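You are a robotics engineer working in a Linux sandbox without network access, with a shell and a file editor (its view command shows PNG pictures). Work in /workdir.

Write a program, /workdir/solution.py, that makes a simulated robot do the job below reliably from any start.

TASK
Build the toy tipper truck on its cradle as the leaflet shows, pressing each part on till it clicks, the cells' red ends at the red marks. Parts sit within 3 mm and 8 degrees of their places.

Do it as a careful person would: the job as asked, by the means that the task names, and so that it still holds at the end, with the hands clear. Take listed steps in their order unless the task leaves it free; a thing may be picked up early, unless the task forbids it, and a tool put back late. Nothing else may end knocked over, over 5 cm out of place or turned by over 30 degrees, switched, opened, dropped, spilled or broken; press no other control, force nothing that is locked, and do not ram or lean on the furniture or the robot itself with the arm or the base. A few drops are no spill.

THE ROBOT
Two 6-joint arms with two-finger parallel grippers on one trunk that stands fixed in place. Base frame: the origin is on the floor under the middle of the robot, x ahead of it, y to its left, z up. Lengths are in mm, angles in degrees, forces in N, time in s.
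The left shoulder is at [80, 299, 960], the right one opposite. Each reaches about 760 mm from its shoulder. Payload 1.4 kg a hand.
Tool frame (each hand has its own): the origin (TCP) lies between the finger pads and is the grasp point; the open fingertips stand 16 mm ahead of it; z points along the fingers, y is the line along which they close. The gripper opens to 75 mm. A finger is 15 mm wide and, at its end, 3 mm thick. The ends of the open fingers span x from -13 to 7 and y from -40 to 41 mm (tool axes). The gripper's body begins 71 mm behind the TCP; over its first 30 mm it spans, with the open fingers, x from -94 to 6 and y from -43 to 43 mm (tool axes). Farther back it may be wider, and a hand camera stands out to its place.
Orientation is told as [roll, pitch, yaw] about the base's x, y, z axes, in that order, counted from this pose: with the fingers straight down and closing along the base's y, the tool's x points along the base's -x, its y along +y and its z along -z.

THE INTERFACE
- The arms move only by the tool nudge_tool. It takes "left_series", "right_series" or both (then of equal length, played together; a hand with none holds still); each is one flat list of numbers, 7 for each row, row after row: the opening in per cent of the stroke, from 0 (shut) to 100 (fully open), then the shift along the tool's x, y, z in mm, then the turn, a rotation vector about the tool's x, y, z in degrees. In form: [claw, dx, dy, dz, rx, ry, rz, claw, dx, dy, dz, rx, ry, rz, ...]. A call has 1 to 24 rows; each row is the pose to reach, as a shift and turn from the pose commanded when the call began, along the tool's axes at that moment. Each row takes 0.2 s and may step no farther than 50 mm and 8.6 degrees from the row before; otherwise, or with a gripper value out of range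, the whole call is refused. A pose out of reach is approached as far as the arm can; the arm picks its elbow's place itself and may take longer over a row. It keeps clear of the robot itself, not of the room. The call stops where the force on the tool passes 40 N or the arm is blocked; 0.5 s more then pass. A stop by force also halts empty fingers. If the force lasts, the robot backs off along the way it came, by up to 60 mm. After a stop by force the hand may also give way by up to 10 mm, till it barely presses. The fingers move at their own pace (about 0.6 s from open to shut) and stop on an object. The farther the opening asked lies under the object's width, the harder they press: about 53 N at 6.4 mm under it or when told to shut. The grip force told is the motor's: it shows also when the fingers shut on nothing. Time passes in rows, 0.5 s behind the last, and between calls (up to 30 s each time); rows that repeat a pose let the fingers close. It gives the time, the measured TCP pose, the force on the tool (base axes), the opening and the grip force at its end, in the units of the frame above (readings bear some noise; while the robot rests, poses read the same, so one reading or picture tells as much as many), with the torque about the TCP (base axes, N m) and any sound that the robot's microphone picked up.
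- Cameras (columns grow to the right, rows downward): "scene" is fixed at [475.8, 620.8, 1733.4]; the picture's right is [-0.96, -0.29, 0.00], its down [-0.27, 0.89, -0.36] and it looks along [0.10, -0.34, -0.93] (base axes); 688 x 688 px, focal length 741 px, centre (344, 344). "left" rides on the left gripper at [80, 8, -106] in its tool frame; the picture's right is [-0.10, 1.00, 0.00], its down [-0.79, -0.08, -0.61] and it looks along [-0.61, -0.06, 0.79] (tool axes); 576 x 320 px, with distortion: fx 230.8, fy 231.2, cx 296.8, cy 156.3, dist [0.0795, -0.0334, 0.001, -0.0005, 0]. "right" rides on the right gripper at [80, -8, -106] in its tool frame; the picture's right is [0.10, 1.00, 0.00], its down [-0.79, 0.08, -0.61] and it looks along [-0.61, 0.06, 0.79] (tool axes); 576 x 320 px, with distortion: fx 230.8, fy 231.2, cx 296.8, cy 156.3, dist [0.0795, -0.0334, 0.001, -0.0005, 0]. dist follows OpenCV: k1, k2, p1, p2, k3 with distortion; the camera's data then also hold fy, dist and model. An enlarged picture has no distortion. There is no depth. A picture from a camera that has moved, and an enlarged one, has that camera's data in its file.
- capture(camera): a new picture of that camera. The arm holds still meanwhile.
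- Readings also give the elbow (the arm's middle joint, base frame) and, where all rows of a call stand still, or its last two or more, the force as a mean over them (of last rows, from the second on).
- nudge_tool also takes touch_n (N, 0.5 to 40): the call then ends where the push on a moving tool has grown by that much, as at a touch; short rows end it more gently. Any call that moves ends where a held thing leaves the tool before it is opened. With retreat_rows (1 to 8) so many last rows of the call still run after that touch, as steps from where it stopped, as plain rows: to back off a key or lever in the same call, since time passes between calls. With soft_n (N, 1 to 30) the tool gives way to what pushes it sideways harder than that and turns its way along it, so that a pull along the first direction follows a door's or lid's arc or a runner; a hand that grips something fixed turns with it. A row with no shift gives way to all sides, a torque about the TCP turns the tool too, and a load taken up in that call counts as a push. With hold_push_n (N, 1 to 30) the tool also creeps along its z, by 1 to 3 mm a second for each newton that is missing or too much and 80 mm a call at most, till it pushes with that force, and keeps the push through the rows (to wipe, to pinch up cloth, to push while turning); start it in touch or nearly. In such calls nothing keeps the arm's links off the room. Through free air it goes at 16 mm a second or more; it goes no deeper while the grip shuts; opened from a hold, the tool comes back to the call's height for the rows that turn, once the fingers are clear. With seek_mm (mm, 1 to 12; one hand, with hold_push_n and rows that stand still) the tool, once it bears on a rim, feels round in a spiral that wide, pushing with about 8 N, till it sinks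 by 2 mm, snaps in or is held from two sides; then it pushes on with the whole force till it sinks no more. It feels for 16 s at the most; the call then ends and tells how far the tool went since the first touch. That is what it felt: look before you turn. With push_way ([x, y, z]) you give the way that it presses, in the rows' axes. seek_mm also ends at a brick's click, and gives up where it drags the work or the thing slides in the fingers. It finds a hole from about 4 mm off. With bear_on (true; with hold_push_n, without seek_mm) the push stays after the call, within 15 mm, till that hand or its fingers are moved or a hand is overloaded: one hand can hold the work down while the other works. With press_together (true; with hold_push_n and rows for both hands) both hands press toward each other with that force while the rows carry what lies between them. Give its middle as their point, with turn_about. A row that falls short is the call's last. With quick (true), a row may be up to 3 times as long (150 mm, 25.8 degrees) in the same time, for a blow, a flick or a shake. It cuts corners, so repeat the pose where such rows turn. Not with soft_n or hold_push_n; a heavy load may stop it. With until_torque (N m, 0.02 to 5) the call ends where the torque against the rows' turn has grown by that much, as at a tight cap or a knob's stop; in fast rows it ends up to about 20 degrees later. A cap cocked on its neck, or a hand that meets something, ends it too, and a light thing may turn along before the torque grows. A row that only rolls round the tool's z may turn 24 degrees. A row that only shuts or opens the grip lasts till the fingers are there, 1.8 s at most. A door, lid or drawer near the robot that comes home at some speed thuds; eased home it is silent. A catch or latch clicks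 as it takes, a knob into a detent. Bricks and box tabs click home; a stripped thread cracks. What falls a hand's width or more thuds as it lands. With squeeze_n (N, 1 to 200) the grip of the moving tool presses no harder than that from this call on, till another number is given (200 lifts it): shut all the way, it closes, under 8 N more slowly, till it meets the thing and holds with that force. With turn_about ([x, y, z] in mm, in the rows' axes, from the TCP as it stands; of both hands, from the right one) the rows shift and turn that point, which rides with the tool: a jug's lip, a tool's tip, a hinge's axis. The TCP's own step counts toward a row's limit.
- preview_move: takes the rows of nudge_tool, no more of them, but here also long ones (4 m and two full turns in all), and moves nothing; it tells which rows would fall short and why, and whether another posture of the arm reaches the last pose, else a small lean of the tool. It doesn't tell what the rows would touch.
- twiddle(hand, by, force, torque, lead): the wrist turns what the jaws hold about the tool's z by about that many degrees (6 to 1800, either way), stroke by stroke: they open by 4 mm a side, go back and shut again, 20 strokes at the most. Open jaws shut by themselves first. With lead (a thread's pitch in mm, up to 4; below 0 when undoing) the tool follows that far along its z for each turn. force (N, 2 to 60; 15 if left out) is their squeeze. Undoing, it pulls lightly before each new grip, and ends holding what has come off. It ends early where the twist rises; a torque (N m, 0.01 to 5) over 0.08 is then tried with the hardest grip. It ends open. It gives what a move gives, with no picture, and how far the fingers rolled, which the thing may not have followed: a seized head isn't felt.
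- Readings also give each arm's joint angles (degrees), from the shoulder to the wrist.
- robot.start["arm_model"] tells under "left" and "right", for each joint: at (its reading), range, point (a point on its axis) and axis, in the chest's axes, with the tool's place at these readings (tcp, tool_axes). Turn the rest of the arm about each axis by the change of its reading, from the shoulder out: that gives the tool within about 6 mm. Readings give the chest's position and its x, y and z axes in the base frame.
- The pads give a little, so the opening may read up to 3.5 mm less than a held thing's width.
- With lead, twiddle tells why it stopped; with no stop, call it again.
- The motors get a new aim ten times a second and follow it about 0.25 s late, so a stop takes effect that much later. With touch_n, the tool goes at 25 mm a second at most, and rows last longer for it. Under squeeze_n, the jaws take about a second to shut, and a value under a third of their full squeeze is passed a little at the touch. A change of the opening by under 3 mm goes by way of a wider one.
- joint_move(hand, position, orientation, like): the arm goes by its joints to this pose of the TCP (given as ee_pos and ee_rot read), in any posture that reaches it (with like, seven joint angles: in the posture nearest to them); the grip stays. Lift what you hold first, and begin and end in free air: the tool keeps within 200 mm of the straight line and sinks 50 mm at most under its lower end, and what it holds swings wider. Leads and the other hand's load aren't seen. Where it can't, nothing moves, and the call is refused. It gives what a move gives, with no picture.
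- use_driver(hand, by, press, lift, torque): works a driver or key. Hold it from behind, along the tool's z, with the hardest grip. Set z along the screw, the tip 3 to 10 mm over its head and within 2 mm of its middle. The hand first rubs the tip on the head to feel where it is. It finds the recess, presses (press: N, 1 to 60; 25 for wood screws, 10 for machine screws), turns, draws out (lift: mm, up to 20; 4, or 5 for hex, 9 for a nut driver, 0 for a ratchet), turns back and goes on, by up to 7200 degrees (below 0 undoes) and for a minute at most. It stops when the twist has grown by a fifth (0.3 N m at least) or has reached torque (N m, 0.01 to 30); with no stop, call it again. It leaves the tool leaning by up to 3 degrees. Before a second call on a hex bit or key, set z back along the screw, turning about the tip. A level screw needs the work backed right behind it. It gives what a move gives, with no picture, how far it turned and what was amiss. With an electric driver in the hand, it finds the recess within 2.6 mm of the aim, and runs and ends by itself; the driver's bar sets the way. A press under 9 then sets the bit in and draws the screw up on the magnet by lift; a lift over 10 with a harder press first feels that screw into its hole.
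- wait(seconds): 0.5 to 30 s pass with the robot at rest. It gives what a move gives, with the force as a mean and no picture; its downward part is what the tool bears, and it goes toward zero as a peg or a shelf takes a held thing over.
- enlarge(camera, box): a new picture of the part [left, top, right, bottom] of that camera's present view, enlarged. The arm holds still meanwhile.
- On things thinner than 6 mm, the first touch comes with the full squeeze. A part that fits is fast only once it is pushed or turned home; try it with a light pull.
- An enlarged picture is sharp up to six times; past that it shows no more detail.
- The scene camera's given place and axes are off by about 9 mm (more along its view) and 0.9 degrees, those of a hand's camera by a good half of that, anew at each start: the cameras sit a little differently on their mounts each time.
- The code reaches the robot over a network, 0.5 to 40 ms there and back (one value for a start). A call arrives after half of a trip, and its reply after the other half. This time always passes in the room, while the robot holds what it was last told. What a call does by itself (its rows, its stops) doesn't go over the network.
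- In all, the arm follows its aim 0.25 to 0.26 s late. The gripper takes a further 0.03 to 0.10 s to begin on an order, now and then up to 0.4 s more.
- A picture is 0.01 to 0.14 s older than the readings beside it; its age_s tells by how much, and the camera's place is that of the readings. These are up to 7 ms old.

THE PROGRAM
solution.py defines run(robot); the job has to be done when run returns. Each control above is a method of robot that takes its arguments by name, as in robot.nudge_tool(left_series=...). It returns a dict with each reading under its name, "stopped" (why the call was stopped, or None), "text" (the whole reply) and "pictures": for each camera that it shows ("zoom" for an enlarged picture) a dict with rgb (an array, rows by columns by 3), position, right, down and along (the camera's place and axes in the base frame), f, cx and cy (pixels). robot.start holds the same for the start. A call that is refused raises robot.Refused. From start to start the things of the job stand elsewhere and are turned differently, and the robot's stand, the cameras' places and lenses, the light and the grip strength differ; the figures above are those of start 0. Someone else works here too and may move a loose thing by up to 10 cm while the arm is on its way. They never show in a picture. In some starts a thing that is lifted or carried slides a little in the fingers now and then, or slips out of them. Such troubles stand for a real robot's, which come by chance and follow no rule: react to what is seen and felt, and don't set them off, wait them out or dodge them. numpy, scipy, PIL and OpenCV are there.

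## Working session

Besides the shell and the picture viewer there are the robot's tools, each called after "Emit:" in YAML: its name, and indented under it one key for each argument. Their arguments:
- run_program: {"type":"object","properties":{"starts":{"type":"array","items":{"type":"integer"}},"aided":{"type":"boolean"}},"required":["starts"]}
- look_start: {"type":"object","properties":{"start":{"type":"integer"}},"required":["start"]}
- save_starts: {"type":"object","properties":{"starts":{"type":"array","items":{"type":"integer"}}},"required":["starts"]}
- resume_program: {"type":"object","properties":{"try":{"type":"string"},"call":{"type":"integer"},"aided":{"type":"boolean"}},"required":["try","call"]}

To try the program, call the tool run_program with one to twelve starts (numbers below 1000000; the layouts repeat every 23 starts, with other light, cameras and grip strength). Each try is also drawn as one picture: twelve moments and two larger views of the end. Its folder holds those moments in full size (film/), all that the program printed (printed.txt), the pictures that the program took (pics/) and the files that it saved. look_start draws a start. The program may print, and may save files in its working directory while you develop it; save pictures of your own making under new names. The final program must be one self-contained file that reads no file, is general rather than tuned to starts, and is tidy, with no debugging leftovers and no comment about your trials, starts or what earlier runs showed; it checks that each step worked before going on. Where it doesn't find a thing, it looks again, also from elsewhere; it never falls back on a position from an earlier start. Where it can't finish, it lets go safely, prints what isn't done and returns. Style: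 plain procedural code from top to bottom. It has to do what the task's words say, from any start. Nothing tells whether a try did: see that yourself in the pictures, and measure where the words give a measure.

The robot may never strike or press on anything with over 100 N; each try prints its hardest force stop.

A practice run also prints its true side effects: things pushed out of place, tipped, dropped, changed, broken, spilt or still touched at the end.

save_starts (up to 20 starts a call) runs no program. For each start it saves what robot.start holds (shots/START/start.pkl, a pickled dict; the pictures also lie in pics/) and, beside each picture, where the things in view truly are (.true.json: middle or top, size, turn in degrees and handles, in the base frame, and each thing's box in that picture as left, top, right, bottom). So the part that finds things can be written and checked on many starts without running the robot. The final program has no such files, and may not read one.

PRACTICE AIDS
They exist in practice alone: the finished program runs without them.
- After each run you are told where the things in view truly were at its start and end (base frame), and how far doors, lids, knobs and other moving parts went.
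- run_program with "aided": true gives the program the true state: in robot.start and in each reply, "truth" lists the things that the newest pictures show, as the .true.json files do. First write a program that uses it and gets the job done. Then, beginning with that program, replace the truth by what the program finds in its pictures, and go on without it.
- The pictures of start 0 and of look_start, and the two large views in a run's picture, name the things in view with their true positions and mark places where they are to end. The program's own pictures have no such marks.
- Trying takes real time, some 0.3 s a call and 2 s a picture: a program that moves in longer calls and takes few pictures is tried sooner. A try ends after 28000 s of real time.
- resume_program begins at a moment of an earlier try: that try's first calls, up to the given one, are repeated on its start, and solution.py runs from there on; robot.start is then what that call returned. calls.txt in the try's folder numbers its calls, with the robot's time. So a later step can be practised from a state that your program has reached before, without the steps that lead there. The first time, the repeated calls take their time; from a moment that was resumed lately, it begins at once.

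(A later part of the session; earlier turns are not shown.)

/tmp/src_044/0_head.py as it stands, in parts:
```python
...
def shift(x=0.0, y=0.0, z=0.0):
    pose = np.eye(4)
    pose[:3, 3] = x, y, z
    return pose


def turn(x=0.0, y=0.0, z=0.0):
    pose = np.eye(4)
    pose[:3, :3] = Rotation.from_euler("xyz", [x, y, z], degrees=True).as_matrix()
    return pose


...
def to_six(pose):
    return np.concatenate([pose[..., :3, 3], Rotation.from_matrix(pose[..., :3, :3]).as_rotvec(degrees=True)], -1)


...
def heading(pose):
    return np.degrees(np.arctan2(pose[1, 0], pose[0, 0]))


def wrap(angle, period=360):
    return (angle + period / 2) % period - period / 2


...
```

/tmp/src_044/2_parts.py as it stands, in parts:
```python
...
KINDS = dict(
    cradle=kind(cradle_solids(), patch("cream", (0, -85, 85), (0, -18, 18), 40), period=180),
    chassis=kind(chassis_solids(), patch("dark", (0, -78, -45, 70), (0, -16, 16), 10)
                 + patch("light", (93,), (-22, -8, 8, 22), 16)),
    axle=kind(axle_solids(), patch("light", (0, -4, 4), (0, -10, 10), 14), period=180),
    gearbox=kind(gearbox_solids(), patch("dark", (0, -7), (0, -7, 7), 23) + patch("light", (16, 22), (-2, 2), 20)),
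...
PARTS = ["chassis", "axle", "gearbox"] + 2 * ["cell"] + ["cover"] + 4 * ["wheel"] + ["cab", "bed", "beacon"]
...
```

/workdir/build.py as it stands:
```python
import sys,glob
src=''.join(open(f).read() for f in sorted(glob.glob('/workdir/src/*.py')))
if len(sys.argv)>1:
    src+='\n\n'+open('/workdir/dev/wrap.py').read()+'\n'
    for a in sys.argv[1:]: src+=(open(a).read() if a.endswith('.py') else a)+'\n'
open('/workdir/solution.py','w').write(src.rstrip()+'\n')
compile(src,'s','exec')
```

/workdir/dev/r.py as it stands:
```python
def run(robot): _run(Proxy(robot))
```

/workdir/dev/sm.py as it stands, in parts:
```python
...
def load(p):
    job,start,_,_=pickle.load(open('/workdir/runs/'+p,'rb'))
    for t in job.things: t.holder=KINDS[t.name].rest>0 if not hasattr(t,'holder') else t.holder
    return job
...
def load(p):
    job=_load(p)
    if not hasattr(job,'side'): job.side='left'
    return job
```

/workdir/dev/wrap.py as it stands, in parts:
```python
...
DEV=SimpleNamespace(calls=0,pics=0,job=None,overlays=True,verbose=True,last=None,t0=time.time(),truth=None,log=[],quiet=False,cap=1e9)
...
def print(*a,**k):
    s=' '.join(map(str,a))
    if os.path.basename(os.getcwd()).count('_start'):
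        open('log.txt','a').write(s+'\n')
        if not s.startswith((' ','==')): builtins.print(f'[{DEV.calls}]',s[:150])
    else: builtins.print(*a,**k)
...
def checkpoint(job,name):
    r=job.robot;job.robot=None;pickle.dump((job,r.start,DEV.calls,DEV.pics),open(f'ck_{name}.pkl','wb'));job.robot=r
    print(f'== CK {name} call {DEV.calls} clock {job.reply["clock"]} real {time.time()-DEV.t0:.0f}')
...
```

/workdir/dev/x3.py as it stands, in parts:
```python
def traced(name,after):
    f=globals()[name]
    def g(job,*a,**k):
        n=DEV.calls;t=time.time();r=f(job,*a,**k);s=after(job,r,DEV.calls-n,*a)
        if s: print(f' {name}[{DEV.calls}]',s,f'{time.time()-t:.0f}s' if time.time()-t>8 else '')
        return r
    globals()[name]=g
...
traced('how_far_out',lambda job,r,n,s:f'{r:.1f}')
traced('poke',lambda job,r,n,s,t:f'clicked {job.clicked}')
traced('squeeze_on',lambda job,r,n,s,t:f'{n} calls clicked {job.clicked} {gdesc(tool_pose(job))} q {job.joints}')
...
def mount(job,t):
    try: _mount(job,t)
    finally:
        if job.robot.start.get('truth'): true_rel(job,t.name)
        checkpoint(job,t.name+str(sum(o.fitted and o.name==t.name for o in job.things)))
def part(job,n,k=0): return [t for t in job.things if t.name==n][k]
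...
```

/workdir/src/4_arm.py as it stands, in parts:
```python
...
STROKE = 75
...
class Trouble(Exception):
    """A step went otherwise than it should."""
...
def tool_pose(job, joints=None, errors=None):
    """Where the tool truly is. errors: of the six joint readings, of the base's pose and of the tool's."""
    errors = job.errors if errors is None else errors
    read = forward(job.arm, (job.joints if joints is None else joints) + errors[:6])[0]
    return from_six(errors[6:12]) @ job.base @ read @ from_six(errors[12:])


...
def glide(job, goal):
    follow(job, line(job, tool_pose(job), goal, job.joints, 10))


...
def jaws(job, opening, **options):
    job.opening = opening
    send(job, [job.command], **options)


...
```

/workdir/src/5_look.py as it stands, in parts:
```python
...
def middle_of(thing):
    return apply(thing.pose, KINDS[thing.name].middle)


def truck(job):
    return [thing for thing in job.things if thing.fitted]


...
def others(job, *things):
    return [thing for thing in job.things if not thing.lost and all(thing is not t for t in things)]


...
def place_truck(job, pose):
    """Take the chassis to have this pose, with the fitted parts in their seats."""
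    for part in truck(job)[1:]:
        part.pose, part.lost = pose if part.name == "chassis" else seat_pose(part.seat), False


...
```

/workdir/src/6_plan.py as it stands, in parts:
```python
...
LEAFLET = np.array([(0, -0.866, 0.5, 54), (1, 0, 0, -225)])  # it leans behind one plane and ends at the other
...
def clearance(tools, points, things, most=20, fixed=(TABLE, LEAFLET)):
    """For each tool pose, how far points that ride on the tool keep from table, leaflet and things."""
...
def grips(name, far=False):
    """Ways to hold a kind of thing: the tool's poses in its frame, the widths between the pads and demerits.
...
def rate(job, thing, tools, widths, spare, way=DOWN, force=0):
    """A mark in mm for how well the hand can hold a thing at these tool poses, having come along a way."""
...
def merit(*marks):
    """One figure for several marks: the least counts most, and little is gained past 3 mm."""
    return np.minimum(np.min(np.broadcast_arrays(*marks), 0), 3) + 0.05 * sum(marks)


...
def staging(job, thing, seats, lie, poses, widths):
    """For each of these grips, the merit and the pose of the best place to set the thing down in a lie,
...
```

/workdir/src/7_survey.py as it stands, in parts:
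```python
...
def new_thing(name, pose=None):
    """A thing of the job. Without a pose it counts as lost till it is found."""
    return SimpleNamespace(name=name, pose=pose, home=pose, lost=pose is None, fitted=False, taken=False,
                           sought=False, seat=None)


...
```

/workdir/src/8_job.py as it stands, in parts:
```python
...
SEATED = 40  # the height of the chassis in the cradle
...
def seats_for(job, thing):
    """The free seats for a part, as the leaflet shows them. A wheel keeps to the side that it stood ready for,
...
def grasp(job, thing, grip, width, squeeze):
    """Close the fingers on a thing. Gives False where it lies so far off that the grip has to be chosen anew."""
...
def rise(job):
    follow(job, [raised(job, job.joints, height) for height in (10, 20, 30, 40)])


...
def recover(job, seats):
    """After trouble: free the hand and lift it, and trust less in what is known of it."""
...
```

```bash
cd /workdir; cat src/6_plan.py
```

```text
# ---------------------------------------------------------------- keeping clear

TIP, ROOT = finger_solids(0)[:2]
FINGER_SKIN = np.vstack([skin([TIP, np.maximum(ROOT, [6, -99, -99])], 3), skin([ROOT], 7),
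                         skin(carriage_solids(0)[:1], 14)])
BODY_SKIN = skin([BODY, box(-80, -10, -35, 35, -200, -120)], 16)
CAMERA_SKIN = skin([box(-13, 13, -13, 13, -27, 0)], 7)
TABLE = np.array([(0, 0, 1, 0)])
LEAFLET = np.array([(0, -0.866, 0.5, 54), (1, 0, 0, -225)])  # it leans behind one plane and ends at the other


def hand_skin(job, width):
    finger = FINGER_SKIN + [0, width / 2, 0]
    return np.vstack([finger, finger * [1, -1, 1], BODY_SKIN, apply(job.eye, CAMERA_SKIN)])


def clearance(tools, points, things, most=20, fixed=(TABLE, LEAFLET)):
    """For each tool pose, how far points that ride on the tool keep from table, leaflet and things."""
    least = np.full(len(tools), float(most))
    for planes in fixed:
        local = planes @ tools
        least = np.minimum(least, ((local[..., :3] @ points.T).min(2) + local[..., 3]).max(1))
    for thing in things:
        form = KINDS[thing.name].form
        middle = (form.corners.min(0) + form.corners.max(0)) / 2
        radius = length(form.corners - middle).max() + most
        poses = inv(thing.pose) @ tools
        centres = apply(inv(poses), [middle])[:, 0]
        squares = (centres ** 2).sum(1)[:, None] - 2 * centres @ points.T + (points ** 2).sum(1)
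        pose, point = np.nonzero(squares < radius ** 2)
        local = np.einsum("nij,nj->ni", poses[pose, :3, :3], points[point]) + poses[pose, :3, 3]
        np.minimum.at(least, pose, distance(local, form, most))
    return least


def raised(job, joints, height):
    """Joint angles that have the tool higher, and leaning more if they must."""
    tool = tool_pose(job, joints)
    axis = np.cross(tool[:3, 3] - shoulder(job), [0, 0, 1])
    for lean in (0, 6, 12, 20, 30):
        goal = from_six(np.r_[tool[:3, 3] + [0, 0, height], lean * axis / length(axis)]) @ shift(*-tool[:3, 3]) @ tool
        higher, room = reach(job, goal, joints)
        if room > 1 and higher[2] > min(joints[2] - 2, straightest(job) + 6):
            return higher
    return joints - [0, height / 9, 0, 0, 0, 0]


def travel(job, goal):
    """Go to joint angles, by as low a way as keeps the hand and what it holds clear of everything."""
    points = hand_skin(job, job.width)
    if job.held:
        points = np.vstack([points, apply(job.in_hand, KINDS[job.held.name].skin)])
    heights = (0, 30, 60, 100, 150)
    ups, downs = ([raised(job, joints, h) if h else joints for h in heights] for joints in (job.joints, goal))
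    ways = []
    for up, down in sorted(np.ndindex(5, 5), key=sum):
        corners = [job.joints, ups[up], downs[down], goal]
        legs = [np.linspace(a, b, int(length((b - a) * [10, 9, 7, 4, 4, 2]) / 18) + 2)[1:]
                for a, b in zip(corners, corners[1:]) if abs(a - b).max() > 0.01]
        tools = tool_pose(job, np.vstack([job.joints] + legs))
        clear = clearance(tools, points, others(job, job.held))
        wanted = np.min([clear[k] - 3 + 0.2 * length((tools - tools[k])[:, :3, 3]) for k in (0, -1)], 0).clip(max=16)
        ways.append(((clear - wanted).min(), legs))
        if ways[-1][0] >= 0:
            break
    for leg in max(ways, key=lambda way: way[0])[1]:
        follow(job, np.vstack([leg[1:-1:2], leg[-1]]))
    jump(job, job.joints)


def approach(job, goal, offset):
    """Travel to a tool pose shifted by an offset, or by as much of it as the arm reaches."""
    travel(job, line(job, shift(*offset) @ goal, goal, None, 2)[0])


def hover(job, anchor, azimuth, tilt):
    """Travel to a hand pose, or to one as much nearer to the shoulder and as much turned away from it
    as the joints need to keep well off their ends."""
    toward, aslant = shoulder(job) - anchor, wrap(bearing(job, anchor) - azimuth)
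    goals = np.array([hand_pose(anchor + nearer * toward, azimuth + share * aslant, tilt)
                      for share in (0, 0.25, 0.5, 1) for nearer in np.arange(0, 0.2, 0.02)])
    travel(job, joints_for(job, goals[reach(job, goals)[1].clip(max=20).argmax()]))


def hand_pose(anchor, azimuth, tilt, roll=0):
    """The tool pose that has the fingertips' lower corner at the anchor. The fingers lean from straight down
    by tilt toward the azimuth, and that plane is rolled about the azimuth's line."""
    return shift(*anchor) @ turn(z=azimuth) @ turn(x=roll) @ turn(y=180 - tilt) @ shift(-6.5, 0, -16)


def grips(name, far=False):
    """Ways to hold a kind of thing: the tool's poses in its frame, the widths between the pads and demerits.
    With far, also those that reach farthest and serve only to fetch it nearer."""
    def ways(width, anchors, azimuths, tilts, best, twist=0, roll=0, demerit=0.0):
        return [(turn(z=azimuth) @ hand_pose((-back, side, height), twist, tilt, roll), width,
                 demerit + abs(tilt - best) / 25 + (twist + roll) / 20 + k / 5)
                for k, (back, side, height) in enumerate(anchors) for azimuth in azimuths for tilt in tilts]

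    if name == "chassis":
        found = (ways(54, [(50, 0, 8)], [180], range(10, 55, 4), 24)
                 + ways(54, [(10, 0, 6)], [0], range(0, 49, 4), 20, demerit=1))
    elif name == "axle":
        found = ways(30, [(6, 0, 8.5)], [0, 180], range(20, 53, 4), 28)
    elif name == "gearbox":
        found = (ways(26, [(-1, 0, 12.5), (3, 0, 12.5)], [180], range(0, 57, 4), 36)
                 + ways(26, [(6, 0, 12.5)], [0], range(0, 49, 4), 20))
    elif name == "cell":
        found = ways(14, [(5, 0, -3.5)], [0, 180], range(-12, 49, 4), 24)
    elif name == "cover":
        found = ways(54, [(6, 0, 9)], [0, 180], range(10, 59, 4), 30)
    elif name == "wheel":
        found = (ways(44, [(4, 0, -5), (0, 0, -5), (-3, 0, -5)], [90, -90], range(16, 53, 4), 30)
                 + ways(44, [(-5.5, 0, -5), (-7.5, 0, -5)], [-90], range(40, 55, 2), 40, demerit=0.6))
    elif name == "cab":
        found = (ways(52, [(4, 0, 30)], [180, 0], range(10, 67, 4), 34)
                 + ways(52, [(16, 0, 30)], [180], range(50, 67, 2), 34))
    elif name == "bed":
        found = ways(58, [(0, 0, 14), (20, 0, 16), (40, 0, 22)], [180], range(10, 63, 4), 34)
        found += far * ways(3, [(39, 27.5, 33)], [180], range(40, 69, 2), 40, demerit=1)
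        for twist in far * (0, 6, 12, 18, 24):
            found += ways(3, [(6, twist / 7 - 59.5, 33)], [90], range(40, 69, 2), 40, twist=twist, demerit=1)
    else:
        found = ways(16, [(3, 0, 4)], range(-45, 46, 15), range(12, 53, 4), 28)
        for roll, back, height in far * ((0, 3, 6), (0, 0, 7.5), (12, 0, 7.5), (18, 0, 7.5), (24, 0, 7.5), (29, 0, 8)):
            found += ways(16, [(back, 0, height)], [-0.8 * roll], np.arange(50, 59, 0.5), 28,
                          roll=roll, demerit=1 - back / 5)
    return [np.array(column) for column in zip(*found)]


def grips_all_round(name, pose):
    """Ways to hold a thing that lies anyhow, told as by grips: from all sides that have the fingers point down."""
    spins = range(-60, 91, 30) if on_end(name, pose) else [0]
    found = []
    for axis, width, place in HANDLES[name]:
        for spin, sense, depth in product(spins, (0, 180), (5, 1) if name in AXES else (5, 1, -3.5)):
            handle = spun(name, spin) @ shift(*place) @ turn(z=sense + 90 * (axis == 0))
            ways = (handle @ turn(y=angle) @ shift(z=depth - 16) for angle in range(0, 360, 3))
            found += [(way, width, (5 - depth) / 6 + abs(spin) / 200) for way in ways
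                      if -0.68 < -(pose @ way)[2, 0] < 0.82 and (pose @ way)[2, 2] < -0.56]
    return [np.array(column) for column in zip(*found)]


def squared(grip):
    """A grip as it is once the pads have turned flat faces square to themselves."""
    pad, across = apply(grip, [3, 0, 10]), grip[:3, 1]
    return shift(*pad) @ from_six(np.r_[0, 0, 0, np.degrees(np.cross(across, across.round()))]) @ shift(*-pad) @ grip


def rate(job, thing, tools, widths, spare, way=DOWN, force=0):
    """A mark in mm for how well the hand can hold a thing at these tool poses, having come along a way."""
    joints, room = reach(job, tools)
    for k in np.flatnonzero(room > 0) if force else ():
        pushing = joints[k] + push_lead(job, joints[k], force * way)
        room[k] = min(room[k], (pushing - job.arm.limits[0]).min(), (job.arm.limits[1] - pushing).min())
    before, room_before = reach(job, shift(*-18 * way) @ tools, joints)
    bend, least_bend = (angles[:, 2] - straightest(job) for angles in (joints, np.minimum(joints, before)))
    marks = np.min([room, room_before + 3, 0.5 + least_bend / 10, 3 + least_bend / 2], 0).clip(max=8)
    marks = np.minimum(marks, bend / 2 - 3) if force else marks
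    for width in set(widths):
        points = hand_skin(job, min(width + spare, STROKE))
        for back in (0, 14):
            some = np.flatnonzero((widths == width) & (marks > -4))
            clear = clearance(shift(*-back * way) @ tools[some], points, others(job, thing), 8)
            marks[some] = np.minimum(marks[some], clear)
    return marks


def rate_swing(job, thing, poses):
    """A mark for grips that meet a flat face askew: the thing swings square as the fingers close."""
    swings = np.array([pose @ inv(squared(pose)) for pose in poses])
    angles = length(to_six(swings)[:, 3:])
    free = clearance(thing.pose @ swings, KINDS[thing.name].skin, others(job, thing), 20, []) - 14
    return np.where((angles > 1) & (thing.name not in AXES), np.minimum(free, 3 - angles / 16), 8)


def merit(*marks):
    """One figure for several marks: the least counts most, and little is gained past 3 mm."""
    return np.minimum(np.min(np.broadcast_arrays(*marks), 0), 3) + 0.05 * sum(marks)


def seat_pose(seat, offset=np.eye(4)):
    """Where a part is to be; an offset is taken about its origin, along the axes of what it sits on."""
    return seat.on.pose @ shift(*seat.place) @ offset @ seat.turned


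def release_pose(seat):
    """Where the hand takes a part before it lets go."""
    return seat_pose(seat, seat.entry[-1][0])


def rate_seats(job, thing, seats, poses, widths):
    """A mark for each seat and each grip."""
    return np.array([rate(job, thing, release_pose(seat) @ poses, widths, 3, seat.way, seat.most) - seat.demerit
                     for seat in seats])


def table_room(job, tools, widths):
    """How far the hand keeps from the table at tool poses."""
    return clearance(tools, hand_skin(job, min(widths.max() + 12, STROKE)), [], 8, [TABLE])


def resting_places(job, thing, lie):
    """Free places to set a thing down in a lie, and their demerits: spots on the table where parts lay,
    and the holders of its kind."""
    known = [other for other in job.things if other.name in PARTS and other.home is not None]
    spots = [middle_of(new_thing(other.name, other.home))[:2] for other in known if not KINDS[other.name].rest]
    spots.sort(key=lambda spot: length(spot - shoulder(job)[:2]))
    places = [shift(*spot) @ turn(z=angle) @ lying(thing.name, lie)
              for spot, angle in product(spots[:4], range(0, 360, 12))]
    held = KINDS[thing.name].rest and lie == UPRIGHT
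    holders = [other.home @ turn(z=angle) for other in known for angle in (0, 180) if held and other.name == thing.name]
    demerits = np.r_[np.full(len(places), 2.0 * bool(held)), np.zeros(len(holders))]
    places = np.array(places + holders)
    obstacles = [other for other in others(job, thing) if other.name != "holder" or not held]
    free = clearance(places, KINDS[thing.name].skin, obstacles, 12, [LEAFLET])
    return places[free >= free.max() - 3], demerits[free >= free.max() - 3]


def onward(job, thing, seats, lie):
    """The grips that take a thing on from a lie, as grips tells them, and marks for them where they lead:
    at a seat, or on the table in a better lie."""
    if lie == UPRIGHT:
        poses, widths, demerits = grips(thing.name)
        return poses, widths, demerits, rate_seats(job, thing, seats, poses, widths).max(0)
    poses, widths, demerits = grips_all_round(thing.name, lying(thing.name, lie))
    marks = np.max([table_room(job, lying(thing.name, better) @ poses, widths)
                    for better in better_lies(thing.name, lie)], 0)
    return poses, widths, demerits, np.minimum(marks, table_room(job, lying(thing.name, lie) @ poses, widths))


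def staging(job, thing, seats, lie, poses, widths):
    """For each of these grips, the merit and the pose of the best place to set the thing down in a lie,
    from where it can be taken on."""
    next_poses, next_widths, demerits, marks = onward(job, thing, seats, lie)
    places, drawbacks = resting_places(job, thing, lie)
    again = np.max([merit(rate(job, thing, places @ next_poses[k], next_widths[[k] * len(places)], 12), marks[k])
                    - demerits[k] for k in np.argsort(demerits - merit(marks))[:4]], 0) - drawbacks
    places, again = (values[np.argsort(-again)[:480 // len(poses)]] for values in (places, again))
    merits = np.array([again + merit(rate(job, thing, places @ pose, np.full(len(places), width), 12))
                       for pose, width in zip(poses, widths)])
    return merits.max(1), places[merits.argmax(1)]


def out_of_reach(job, thing):
    """Whether it is the beacon, standing so far off that only the fingertips get to it."""
    far = length((thing.pose[:3, 3] - shoulder(job))[:2]) > 640
    return far and thing.name == "beacon" and lie_of(thing) == UPRIGHT


def choose_grip(job, thing, seats):
    """The best grip for a thing where it lies, and its width. Unless it serves at a seat, also the lie
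    in which it is to set the thing down first."""
    lie, spare = lie_of(thing), 14 if thing.name == "cover" else 8  # a touch on its rim would tip the cover over
    here = np.array([-99])
    if lie == UPRIGHT:
        poses, widths, demerits, seated = onward(job, thing, seats, lie)
        here = rate(job, thing, thing.pose @ poses, widths, spare)
        direct = merit(here, seated) - demerits
        best = direct.argmax()
        good = thing.taken or direct[best] > (merit(8, seated) - demerits).max() - 2
        if good and here[best] > 0.5 and seated[best] > min(0.5, seated.max() - 1):
            return poses[best], widths[best], None
        poses, widths, demerits = grips(thing.name, far=True)
        here = np.minimum(rate(job, thing, thing.pose @ poses, widths, spare), rate_swing(job, thing, poses))
        if out_of_reach(job, thing) and here.max() > -2:
            return poses[(merit(here) - demerits).argmax()], widths[0], lie
    if here.max() < 1.5:
        more = grips_all_round(thing.name, thing.pose)
        marks = rate(job, None, thing.pose @ more[0], more[1], spare)
        if lie != UPRIGHT or marks.max() > here.max() + 0.7:
            (poses, widths, demerits), here = more, marks
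    for aim in better_lies(thing.name, lie) + [lie]:
        marks = np.minimum(here, table_room(job, lying(thing.name, aim) @ poses, widths))
        if marks.max() > (-5 if aim == lie else 1):
            some = np.flatnonzero(marks > min(marks.max() - 0.7, 3))
            some = some[np.argsort(demerits[some], kind="stable")][:48]
            some = some[::len(some) // 12 + 1]
            later = staging(job, thing, seats, aim, poses[some], widths[some])[0]
            best = some[(merit(here[some]) - 0.5 * demerits[some] + later).argmax()]
            if aim == lie or later.max() > 1.5:
                return poses[best], widths[best], aim
    raise Trouble(f"the hand can't get at the {thing.name}")
```

```bash
cd /workdir; cat src/7_survey.py; cat sm.sh lg.sh m.sh; cat /tmp/ws.py; cat /tmp/t7.py
```

```text
# ---------------------------------------------------------------- finding the things on the table

TABLE_HEIGHTS = (750, 800, 700, 850, 650)
WORK_AREA = np.mgrid[-380:351:4, -260:81:4, 0:1].reshape(3, -1).T
WIDE_AREA = np.mgrid[-400:421:3, -290:141:3, 0:1].reshape(3, -1).T
PLAINEST_FIRST = ("cell", "bed", "cab", "cover", "beacon", "axle", "chassis", "wheel", "gearbox")
FOLDED_OUTWARD = np.array([-67.0, 4, 97, 79, 90, 0])


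def new_thing(name, pose=None):
    """A thing of the job. Without a pose it counts as lost till it is found."""
    return SimpleNamespace(name=name, pose=pose, home=pose, lost=pose is None, fitted=False, taken=False,
                           sought=False, seat=None)


def balance_colours(job, view, camera):
    spots = np.array([spot for _, spot in KINDS["cradle"].spots])
    shown = spots[in_sight(view, spots, [view.hand])]
    if len(shown):
        job.balance[camera] = CRADLE_COLOUR / np.median(view.rgb[cells_of(view, project(view, shown))], 0).clip(60)


def find_cradle(job):
    """Find the cradle with the scene camera, which faces the leaflet. Make its frame the one that places
    are told in, and choose the arm."""
    view = make_view(job.robot.capture(camera="scene")["pictures"]["scene"])
    places = np.mgrid[150:900:5, -1000:1001:5, 0:1].reshape(3, -1).T
    places = places[length(abs(places[:, :2]) - abs(job.arm.points[0, :2])) < 780]
    found = (pose for height in TABLE_HEIGHTS
             for score, pose in detect_upright(view, "cradle", places + [0, 0, height], 1) if score > 1.12)
    pose, job.scene = next(found, None), view.pose
    if pose is None:
        raise Trouble("the cradle doesn't show")
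    if apply(inv(pose), view.pose[:3, 3])[1] > 0:
        pose = pose @ turn(z=180)
    use_arm(job, "left" if pose[1, 3] > 0 else "right")
    take_readings(job, job.robot.wait(seconds=0.5))
    view = look(job, corners([new_thing("cradle", pose)], 40), "scene")
    sight = apply(inv(pose), view.pose[:3, 3])
    spread = np.diag([3.0, 3, 0, 0, 0, 2])
    spread[:3, 2] = 25 * sight / length(sight)
    job.base = inv(fit([(KINDS["cradle"].form, view)], pose, spread[:, [0, 1, 2, 5]]).pose)
    job.scene = view.pose = job.base @ view.pose
    view.hand = (view.hand[0], tool_pose(job))
    balance_colours(job, view, "scene")
    job.things[0].pose, job.things[0].lost, job.things[0].fitted = np.eye(4), False, True
    jump(job, job.joints)


def ways_round(name, pose):
    """An upright pose, and those turned about the thing's middle that it may be mistaken for."""
    middle = shift(*KINDS[name].middle)
    angles = dict(cover=(0, 90), cab=(0, 90, 180, 270), wheel=(0,)).get(name, range(0, KINDS[name].period, 180))
    return [pose @ middle @ turn(z=angle) @ inv(middle) for angle in angles]


def best_way_round(view, name, pose, spread):
    """Fit a thing as it is thought to lie and turned round: the best score of edges and colours, and that pose."""
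    fits = [fit([(KINDS[name].form, view)], way, spread) for way in ways_round(name, pose)]
    score, pose = best_apart([(f.share + colour_share(view, KINDS[name], f.pose), f.pose) for f in fits])[0]
    return score, right_way_round(view, pose) if name == "wheel" else pose


def facing_out(job, name, pose):
    """A pose, spun to suit the arm if it is that of a round thing whose axis stands upright."""
    if not on_end(name, pose):
        return pose
    x, y, _ = pose[:3, HANDLES[name][0][0]]
    angle = bearing(job, pose[:3, 3]) + 90 - np.degrees(np.arctan2(y, x))
    return pose @ spun(name, angle * pose[2, AXES[name]].round())


def note_pose(job, thing, pose):
    """Take a thing as found. Where it is found first is its home."""
    thing.pose, thing.lost = facing_out(job, thing.name, pose), False
    if thing.home is None:
        thing.home = thing.pose.copy()


def spot(job, view, camera, thing):
    """Look for a lost thing in a view of the table, and make sure of it in a closer one."""
    places = WORK_AREA + [0, 0, KINDS[thing.name].rest]
    for other in (other for other in others(job) if other.name != "holder"):
        local, size = apply(inv(other.pose), places), KINDS[other.name]
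        places = places[((local < size.low - 6) | (local > size.high + 6))[:, :2].any(1)]
    best, found = 1.0, None
    for _, pose in detect_upright(block(job, view, []), thing.name, places, 3):
        close = look(job, corners([new_thing(thing.name, pose)], 20), camera)
        score, pose = best_way_round(close, thing.name, pose, (2, 2, 0, 0, 0, 3 * (KINDS[thing.name].period > 1)))
        best, found = (score, pose) if score > best else (best, found)
        if best > 1.2:
            break
    if found is not None:
        note_pose(job, thing, found)


def spot_lost(job, camera="scene"):
    view = look(job, WORK_AREA, camera)
    for thing in sorted((t for t in job.things if t.lost), key=lambda t: PLAINEST_FIRST.index(t.name)):
        spot(job, view, camera, thing)


def step_aside(job):
    travel(job, FOLDED_OUTWARD)


def survey(job):
    """Find the lost things: with the scene camera, and failing that with the hand's, from several places."""
    step_aside(job)
    spot_lost(job)
    for anchor, azimuth, tilt in (((30, -190, 130), 110, 5), ((-110, -130, 130), 150, 25), ((200, -130, 130), 90, 0)):
        if any(thing.lost for thing in job.things):
            hover(job, anchor, azimuth, tilt)
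            spot_lost(job, job.side)


def note_table(job, thing):
    """Keep a picture of the table with a thing blotted out, to tell later where that thing has got to.
    For one that is lost already, an earlier picture tells more."""
    if thing.lost and job.before is not None:
        return
    view = look(job, WIDE_AREA, "scene")
    job.before = view.rgb.astype(np.float32)
    if not thing.lost:
        cv2.fillConvexPoly(job.before, cv2.convexHull(project(view, corners([thing])).astype(np.int32)), (-99,) * 3)


def changes(job, view):
    """Masks of the largest patches in which a view differs from the picture that was kept."""
    gain = np.median((view.rgb + 1.0) / (job.before.clip(0) + 1))
    difference = abs(cv2.GaussianBlur(view.rgb - gain * job.before, (0, 0), 1)).max(2)
    mask = cv2.morphologyEx(np.uint8(difference > 9 + 3 * np.median(difference)), cv2.MORPH_OPEN, np.ones((3, 3)))
    count, labels = cv2.connectedComponents(cv2.dilate(mask, np.ones((13, 13))))
    patches = [mask * (labels == label) for label in range(1, count)]
    return sorted((patch for patch in patches if patch.sum() > 30), key=lambda patch: -int(patch.sum()))[:4]


def look_at_change(job, view, patch):
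    """A close view of a patch of change, with no edges but those in it."""
    pixels = np.argwhere(patch)[:, ::-1]
    rays = np.c_[(np.vstack([pixels.min(0) - 10, pixels.max(0) + 10]) - view.centre) / view.f, np.ones(2)]
    close = look(job, apply(view.pose, 1000 * rays), "scene")
    scale = close.f / view.f
    mask = cv2.warpAffine(patch, np.c_[scale * np.eye(2), close.centre - scale * (view.centre - 0.5)], close.size)
    close.maps["change"] = mask > 0
    inside = cv2.dilate(mask, np.ones((int(6 * scale),) * 2))[cells_of(close, close.places)] > 0
    set_edges(close, close.places[inside], close.angles[inside], close.strengths[inside])
    return close


def relief(job):
    """A function that tells how high the known things reach at places on the table."""
    def cells(points):
        return tuple(np.moveaxis(points[..., :2] / 2 + 350, -1, 0).astype(int).clip(0, 699))

    tops = np.zeros((700, 700))
    for other in others(job):
        points = apply(other.pose, skin(KINDS[other.name].form.solids, 1.5))
        np.maximum.at(tops, cells(points), points[:, 2])
    return lambda points: tops[cells(points)]


def come_to_rest(ground, body, places):
    """Places for the middle of a body of points, each brought to the height at which it rests on the ground."""
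    return np.c_[places[:, :2], (ground(places[:, None] + 0.85 * body) - body[:, 2]).max(1)]


def fallen_poses(view, name, ground):
    """Turns that a fallen thing may have, each with the places near a change where it would rest on the ground."""
    floor = WIDE_AREA + ground(WIDE_AREA)[:, None] * [0, 0, 1]
    area = WIDE_AREA[np.any([shows(view, "change", floor + [0, 0, height]) for height in (7, 16, 28, 44)], 0)]
    leaning = dict(cell=[(0, y) for y in range(-24, 25, 12)], wheel=[(x, 0) for x in range(0, 91, 15)], axle=[UPRIGHT])
    points = np.random.default_rng(0).permutation(KINDS[name].skin)[:200]
    for lie in leaning.get(name, [UPRIGHT] + LIES.get(name, [])):
        for angle in range(0, 1 if on_end(name, turn(*lie)) else 360, 12):
            turned = turn(z=angle) @ turn(*lie) @ shift(*-KINDS[name].middle)
            yield turned, come_to_rest(ground, apply(turned, points), area)


def likely_poses(thing, seats, ground):
    """Where a lost thing is apt to be: in a seat, or straight under the place where it was last."""
    poses = [shift(*-2 * seat.way) @ seat_pose(seat) for seat in seats]
    if thing.pose is not None:
        middle = middle_of(thing)
        place = come_to_rest(ground, apply(thing.pose, KINDS[thing.name].skin) - middle, middle[None])[0]
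        poses.append(shift(*place - middle) @ thing.pose)
    return poses


def fit_fallen(job, view, name, pose, ground, spread):
    """The score and the pose of a fit that lets a thing lean. What nearly lies flat on the table is made to,
    and what leans on nothing or lies in the leaflet scores less."""
    sort = KINDS[name]
    axes = np.diag(np.array(freedom(name, 0, 7), float))
    axes[:3, :3] = pose[:3, :3].T * spread
    result = fit([(sort.form, view)], pose, axes[:, axes.any(0)], pose @ shift(*sort.middle))
    score = result.share * result.count / (result.count + 50) + 0.6 * colour_share(view, fallen(name), result.pose)
    thing = new_thing(name, result.pose)
    flat, middle = lying(name, lie_of(thing)), middle_of(thing)
    flat = turn(z=heading(thing.pose @ inv(flat))) @ flat
    floor = ground(middle + 0.7 * apply(flat, sort.skin)).max()
    height = floor + apply(flat, sort.middle)[2]
    score -= 0.3 * (clearance(thing.pose[None], sort.skin, [], 0, [LEAFLET])[0] < -24)
    if floor < 8 and length(gap(thing.pose, flat)[3:]) < 9 and abs(height - middle[2]) < 10:
        sight = view.pose[:3, 3] - middle
        x, y, _ = middle + sight * (height - middle[2]) / sight[2]
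        return score + 0.06, shift(x, y, floor) @ flat
    return score - 0.25 * (clearance(thing.pose[None], sort.skin, others(job), 6, [LEAFLET])[0] > 5), thing.pose


def spot_fallen(job, view, thing, ground, poses):
    """Scored poses, from the best down, for a thing that lies about at one of these in a view of a change."""
    poses = [pose for pose in poses if shows(view, "change", apply(pose, KINDS[thing.name].skin)).mean() > 0.1]
    return sorted((fit_fallen(job, view, thing.name, pose, ground, (3, 3, 1.5)) for pose in poses),
                  key=lambda result: -result[0])


def look_over(job, points):
    """Go to where the hand's camera sees the most of these points, and give its view from there."""
    middle = points.mean(0)
    ways = np.array(list(product((55, 85, 115), (-40, 0, 40), (-30, 0, 30), (-15, 5, 25, 45))))
    tools = np.array([shift(*middle) @ turn(z=bearing(job, middle) + aside) @ hand_pose((ahead, 0, height), 0, tilt)
                      for height, aside, ahead, tilt in ways])
    marks = rate(job, None, tools, np.full(len(tools), STROKE), 0).clip(max=4) - length(ways - [55, 0, 0, 15]) / 300
    view = make_view(job.robot.start["pictures"][job.side])
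    for k in np.flatnonzero(marks > 0):
        view.pose, view.hand = tools[k] @ job.eye, (hand_shape(STROKE), tools[k])
        marks[k] += 3 * len(in_sight(view, points, block(job, view, []).blockers)) / len(points)
    jaws(job, STROKE)
    travel(job, joints_for(job, tools[marks.argmax()]))
    locate_hand(job, look(job, corners(truck(job))))
    view = look(job, np.vstack([points + way for way in 20 * np.vstack([np.eye(3), -np.eye(3)])]))
    view.maps["change"] = np.ones(view.rgb.shape[:2], bool)
    return view


def make_sure(job, close, thing, ground, guesses):
    """The best score and pose for a thing by both cameras, once the scene camera has made its guesses."""
    view = look_over(job, np.vstack([apply(pose, KINDS[thing.name].skin[::5]) for _, pose in guesses[:8]]))
    more = detect(view, fallen(thing.name), fallen_poses(close, thing.name, ground), 8, 0.3)
    results = []
    for score, pose in guesses[:8] + spot_fallen(job, close, thing, ground, more)[:6]:
        second, seen = fit_fallen(job, view, thing.name, pose, ground, (4, 4, 4))
        score += 0.15 * (not thing.taken and pose[2, 2] > 0.95)
        results.append((score + second, seen, view) if second > 0.6 else (score + 0.6, pose, close))
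    score, pose, view = max(results, key=lambda result: result[0])
    return score, right_way_round(view, pose) if thing.name == "wheel" else pose


def seek(job, thing, seats):
    """Find a thing that fell or was moved: among what has changed on the table, or else anywhere."""
    step_aside(job)
    view, ground, finds = look(job, WIDE_AREA, "scene"), relief(job), []
    for patch in changes(job, view):
        close = look_at_change(job, view, patch)
        if len(close.places) > 30:
            poses = detect(close, fallen(thing.name), fallen_poses(close, thing.name, ground), 10, 0.3)
            guesses = spot_fallen(job, close, thing, ground, poses + likely_poses(thing, seats, ground))
            finds += [(close, guesses)] * bool(guesses and guesses[0][0] > 0.55)
    best, found = 1.3, None
    for close, guesses in sorted(finds, key=lambda find: -find[1][0][0]):
        if best < 1.75:
            score, pose = make_sure(job, close, thing, ground, guesses)
            best, found = (score, pose) if score > best else (best, found)
    if found is None:
        return survey(job)
    note_pose(job, thing, found)
    thing.sought = True


def find_hand(job):
    """Learn how the hand truly stands by looking at the cradle from several sides."""
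    job.errors, job.doubt, seen = np.zeros(18), first_doubt(job), 0
    for anchor, azimuth, tilt in (((40, -80, 150), 115, 15), ((40, -30, 100), 75, 40),
                                  ((0, -10, 110), 110, 25), ((-15, -5, 110), 180, 35)):
        hover(job, anchor, azimuth, tilt)
        view = look(job, corners(truck(job), 10 if seen else 60))
        if locate_hand(job, view):
            if not seen and len(truck(job)) == 1:
                balance_colours(job, view, job.side)
            seen += 1
    if seen < 2:
        raise Trouble("the hand's camera doesn't see the cradle")
#!/bin/bash
# condensed log
grep -v "^..o[0-9]\|^ spot \|^ press\[\|^ go_in\|spot_fallen\|^ changes\|look_over\|heard: snap" runs/$1/log.txt | sed -e 's/ up \[[^]]*\]//' -e 's/ q \[[^]]*\]//' -e 's/  */ /g' -e 's/choose_grip/cg/' -e 's/press_home/ph/' -e 's/clock.*real/real/' | cut -c1-${2:-120}
#!/bin/bash
# lg.sh RUN [from-pattern] [lines] : log without fit lines ; V=1 keeps them
f=/workdir/runs/$1/log.txt
if [ -n "$V" ]; then c="cat"; else c="grep -v ^..o[0-9]"; fi
if [ -n "$2" ]; then $c $f | grep -A${3:-40} -m1 -e "$2" | cut -c1-190; else $c $f | cut -c1-190; fi
#!/bin/bash
# m.sh RUN cols scale files...
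r=$1;c=$2;s=$3;shift 3;fs=();for f in "$@"; do fs+=($(ls /workdir/runs/$r/$f*.jpg)); done
python3 /workdir/mont.py /workdir/v/a.png $c $s "${fs[@]}"
import glob,re,sys
for f in sorted(glob.glob('/workdir/runs/%s_start*/log.txt'%sys.argv[1])):
    out=[];cur='';on=False
    for l in open(f):
        if l.startswith('== CK') and 'seek' not in l and 'stuck' not in l:
            out.append(l.split()[2][:3]+':'+cur);cur=''
        elif l.startswith(' offer'): cur+='o'
        elif l.startswith(' poke'): cur+='p'
        elif l.startswith(' squeeze_on'): cur+='q'
        elif l.startswith(' set_down'): cur+='d'
        elif l.startswith('  SEEK'): cur+='S'
        elif 'heard' in l and 'pop' in l: cur+='!'
        elif 'stopped' in l: cur+='#'
        elif not l.startswith((' ','==')): cur+='t'
    print(f.split('/')[-2],' '.join(out[1:]),cur)
exec(open('/workdir/dev/sm.py').read())
import json,glob,copy
WB0=shift(601,175.8,748)@turn(z=-135)
def layout(k):
    T=json.load(open(glob.glob(f'/workdir/shots/{k}/pics/*scene.true.json')[0]))
    T=T['things'] if isinstance(T,dict) else T
    out={};WB=WB0 if k!=14 else shift(550,-300,748)@turn(z=180)
    for t in T:
        n=t['name'].split()[-1]
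        if n in('chassis','axle','gearbox','cover','cab','bed','beacon'):
            c=t.get('centre',t.get('middle'));K=KINDS[n]
            p=shift(*apply(inv(WB),c))@turn(z=t['yaw']-heading(WB))@shift(*-K.middle);p[2,3]=0;out[n]=p
    return out
L=[layout(k) for k in range(23)]
J={1:'034_start1',2:'038_start48',3:'034_start49',4:'039_start4',5:'034_start51',6:'039_start6',7:'039_start7',8:'038_start31',9:'033_start9',10:'035_start10',11:'040_start34',0:'039_start7',12:'041_start12',13:'041_start13',15:'041_start15'}
def setup(k,lay):
    job=load(J.get(k,'041_start15')+'/ck_ready.pkl')
    for t in job.things:
        if t.name in lay: t.pose=lay[t.name].copy();t.home=t.pose.copy();note_pose(job,t,t.pose)
    return job
def run_through(job,tag,names):
    for n in PARTS:
        t=[t for t in job.things if t.name==n and not t.fitted][0];seats=seats_for(job,t)
        if n in names:
            t0=time.time()
            try:
                g,w,lie=choose_grip(job,t,seats);tool=t.pose@g
                q,room=reach(job,tool)
                cl=clearance(tool[None],hand_skin(job,min(75,w+8)),others(job,t),9)[0]
                sw=clearance((tool@inv(squared(g)))[None],KINDS[n].skin,others(job,t),40,[])[0]
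                print(f'{tag} {n:8s}{t.pose[:2,3].round()} h{heading(t.pose):.0f} w{w} {"direct" if lie is None else "stage "} {gdesc(inv(t.pose)@tool)} e{q[2]+min(job.errors[2],0):.0f} room {room:.0f} cl {cl:.1f} sw {sw:.0f} spare {opening_for(job,t,tool,w,16)-w} {time.time()-t0:.0f}s'+(' <<<' if cl<0.5 or q[2]<30 else ''),flush=True)
            except Trouble as e: print(tag,n,t.pose[:2,3],'TROUBLE',e,flush=True)
        t.pose=seat_pose(seats[0]);t.fitted=True
if __name__=='__main__':
    if sys.argv[1]=='poses':
        for n in L[0]: print(n,[(*l[n][:2,3].round().astype(int).tolist(),round(heading(l[n]))) for l in L if n in l])
    else:
      names=sys.argv[1].split(',') if sys.argv[1]!='all' else ('chassis','axle','gearbox','cover','cab','bed','beacon')
      for k in (map(int,sys.argv[2:]) if sys.argv[2:] else [k for k in range(23) if k!=14]): run_through(setup(k,L[k]),k,names)
```

```bash
cd /workdir; cat > dev/f2.py <<'EOF'
import traceback
START=int(os.path.basename(os.getcwd()).split('_start')[-1]) if '_start' in os.getcwd() else -1
PLAN=PLANS.get(START,{})
DEV.rng=np.random.default_rng(START%1000+7*SEED)
def force_askew(job):
    top=[p for p in truck(job) if p.name in ("chassis","cover","cab","bed")][-1]
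    poses,widths,demerits=grips(top.name);best=(merit(rate(job,top,top.pose@poses,widths,8))-demerits).argmax()
    grasp(job,top,poses[best],widths[best],50)
    d=DEV.rng.uniform((-5,4,-4),(5,8,4))*[1,DEV.rng.choice([-1,1]),1]
    t=tool_pose(job);up=shift(z=10)@t;glide(job,up);glide(job,shift(d[0],d[1])@turn(z=d[2])@up);glide(job,shift(d[0],d[1],3)@turn(z=d[2])@t)
    print('FORCED ASKEW',d);job.held=None;jaws(job,STROKE);rise(job);place_truck(job,shift(z=SEATED))
def force_pull(job,name):
    t=[p for p in truck(job) if p.name==name][0];s=t.seat
    poses,widths,demerits=grips(name);best=(merit(rate(job,t,t.pose@poses,widths,8))-demerits).argmax()
    keep=t.pose.copy();grasp(job,t,poses[best],widths[best],50)
    glide(job,shift(*-30*s.way)@tool_pose(job));print('FORCED PULL popped',job.popped);job.held=None;jaws(job,STROKE);rise(job);t.pose=keep
_m2=mount
def mount(job,t):
    if DEV.calls>PLAN.get('cap',1500): raise Trouble('total cap')
    DEV.cap=DEV.calls+PLAN.get('each',400)
    try: _m2(job,t)
    except TimeoutError: raise Trouble('part cap')
    except Trouble: raise
    except Exception: print(' '+traceback.format_exc());raise Trouble('crash')
    finally: DEV.cap=1e9
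    key=t.name+str(sum(o.fitted and o.name==t.name for o in job.things))
    act=PLAN.pop(key,None) if t.fitted else None
    try:
        if act=='askew': force_askew(job)
        elif act=='stop': raise Trouble('planned stop')
        elif act: force_pull(job,act)
    except Trouble as e:
        if act=='stop': raise
        print('FORCE FAILED',e);job.held=None;recover(job,[])
_cg=choose_grip
def choose_grip(job,t,seats):
    try: return _cg(job,t,seats)
    except Trouble:
        checkpoint(job,f'stuck{DEV.calls}');t.stuck=getattr(t,'stuck',0)+1
        if t.stuck>3: raise TimeoutError('stuck')
        raise
EOF
python3 - <<'EOF'
s=open('/workdir/dev/x3.py').read()
s=s.replace("traced('poke',lambda job,r,n,s,t:","traced('poke',lambda job,r,n,s:")
s=s.replace("checkpoint(job,t.name+str(sum(o.fitted and o.name==t.name for o in job.things)))","checkpoint(job,t.name+str(sum(o.fitted and o.name==t.name for o in job.things))+('' if t.fitted else f'_{DEV.calls}'))")
s+='''
traced('pose_askew',lambda job,r,n:'no' if r is None else f'ASKEW {to_six(r)}')
traced('find_loose',lambda job,r,n:f'LOOSE {[t.name for t in job.things if t.lost]}')
traced('lower_to',lambda job,r,n,p:f'{to_six(p)}')
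traced('let_go',lambda job,r,n,*a:f'opening {job.opening:.0f}')
'''
open('/workdir/dev/x3.py','w').write(s)
s=open('/workdir/dev/wrap.py').read()
if 'trace.txt' not in s:
    s=s.replace("            return o\n","""            if n not in('enlarge','capture') and '_start' in os.getcwd():
                a='right' if 'right_series' in k or k.get('hand')=='right' else 'left'
                open('trace.txt','a').write(f"{DEV.calls} {__import__('sys')._getframe(2).f_code.co_name}<{__import__('sys')._getframe(3).f_code.co_name} t {o.get('clock')} p {o.get(a+'_ee_pos')} w {o.get(a+'_width')} g {o.get(a+'_grip_force')} F {o.get(a+'_wrist_force')} q {o.get(a+'_joint angles')} {' '.join(t)[:120]}\\n")
            return o
""")
    open('/workdir/dev/wrap.py','w').write(s)
EOF
cat > dev/plans.py <<'EOF'
SEED=1
PLANS={76:{'cover1':'askew','cab1':'askew'},78:{'wheel2':'wheel','beacon1':'askew'},80:{'axle1':'askew','wheel4':'askew'}}
EOF
python3 build.py dev/x3.py dev/plans.py dev/f2.py dev/r.py; cat dev/sm.py; ls runs/044_start69/ck*; cat > /tmp/t9.py <<'EOF'
exec(open('/workdir/dev/sm.py').read())
for r in sys.argv[1:]:
    job=load(r)
    for t in job.things:
        if not hasattr(t,'seat'): t.seat=None
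    job.popped=False
    t=[t for t in job.things if t.name in PARTS and not t.fitted][0];seats=seats_for(job,t)
    g,w,lie=choose_grip(job,t,seats)
    if lie is None: print(r,t.name,'direct');continue
    m,p=staging(job,t,seats,lie,g[None],np.array([w]))
    hold=[h for h in job.things if h.name=='holder']
    print(r,t.name,'stage',m.round(1),middle_of(new_thing(t.name,p[0])).round(),round(heading(p[0])),'free',clearance(p,KINDS[t.name].skin,others(job,t),12,[LEAFLET]).round(1))
EOF
timeout 500 python3 /tmp/t9.py $(cd runs; ls 044*/ck_cab1.pkl 044*/ck_axle1.pkl)
```

```text
import sys,pickle,time,subprocess
sys.path.insert(0,'/workdir')
src=''.join(open(f).read() for f in sorted(__import__('glob').glob('/workdir/src/*.py')))
exec(src)
np.set_printoptions(suppress=True,precision=1,linewidth=200)
def load(p):
    job,start,_,_=pickle.load(open('/workdir/runs/'+p,'rb'))
    for t in job.things: t.holder=KINDS[t.name].rest>0 if not hasattr(t,'holder') else t.holder
    return job
def gdesc(G):
    z=G[:3,2];y=G[:3,1];az=np.degrees(np.arctan2(-y[0],y[1]));return f'N {apply(G,[6.5,0,16])} az {az:.0f} tilt {np.degrees(np.arctan2(z[0]*np.cos(np.radians(az))+z[1]*np.sin(np.radians(az)),-z[2])):.0f} yz {y[2]:.2f}'
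_load=load
def load(p):
    job=_load(p)
    if not hasattr(job,'side'): job.side='left'
    return job
runs/044_start69/ck_axle1.pkl
runs/044_start69/ck_cell1.pkl
runs/044_start69/ck_cell2.pkl
runs/044_start69/ck_chassis1.pkl
runs/044_start69/ck_cover1.pkl
runs/044_start69/ck_gearbox1.pkl
runs/044_start69/ck_ready.pkl
runs/044_start69/ck_seek249.pkl
runs/044_start69/ck_seek470.pkl
runs/044_start69/ck_seek600.pkl
runs/044_start69/ck_seek707.pkl
runs/044_start69/ck_wheel1.pkl
runs/044_start69/ck_wheel2.pkl
044_start18/ck_axle1.pkl gearbox stage [6.4] [  49. -183.   12.] -132 free [12.]
044_start18/ck_cab1.pkl bed stage [6.5] [  49. -183.   21.] 0 free [12.]
044_start20/ck_axle1.pkl gearbox stage [5.7] [  72. -200.   12.] -132 free [12.]
044_start20/ck_cab1.pkl bed stage [6.3] [ -34. -181.   21.] 12 free [12.]
044_start21/ck_axle1.pkl gearbox stage [6.3] [  70. -190.   12.] -132 free [12.]
044_start21/ck_cab1.pkl bed stage [6.4] [ -30. -193.   21.] 12 free [12.]
044_start57/ck_axle1.pkl gearbox stage [6.4] [  40. -175.   12.] -132 free [12.]
044_start57/ck_cab1.pkl bed stage [6.5] [  40. -175.   21.] 0 free [12.]
044_start59/ck_axle1.pkl gearbox stage [6.2] [  47. -179.   12.] -132 free [12.]
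044_start59/ck_cab1.pkl bed stage [6.4] [  47. -179.   21.] 0 free [12.]
044_start61/ck_axle1.pkl gearbox stage [5.4] [  61. -164.   12.] -132 free [12.]
044_start61/ck_cab1.pkl bed stage [6.1] [ -34. -170.   21.] -24 free [12.]
044_start69/ck_axle1.pkl gearbox stage [5.7] [  74. -183.   12.] -132 free [12.]
044_start70/ck_axle1.pkl gearbox stage [6.4] [  86. -172.   12.] -132 free [9.9]
044_start70/ck_cab1.pkl bed stage [6.5] [ -47. -189.   21.] 12 free [12.]
044_start72/ck_axle1.pkl gearbox stage [5.4] [  62. -180.   12.] -132 free [12.]
044_start72/ck_cab1.pkl bed stage [6.3] [ -25. -167.   21.] 12 free [12.]
044_start73/ck_axle1.pkl gearbox stage [3.6] [  75. -213.   12.] -132 free [12.]
044_start74/ck_axle1.pkl gearbox stage [6.] [  57. -195.   12.] -132 free [12.]
044_start74/ck_cab1.pkl bed stage [6.3] [  57. -195.   21.] -36 free [12.]
```

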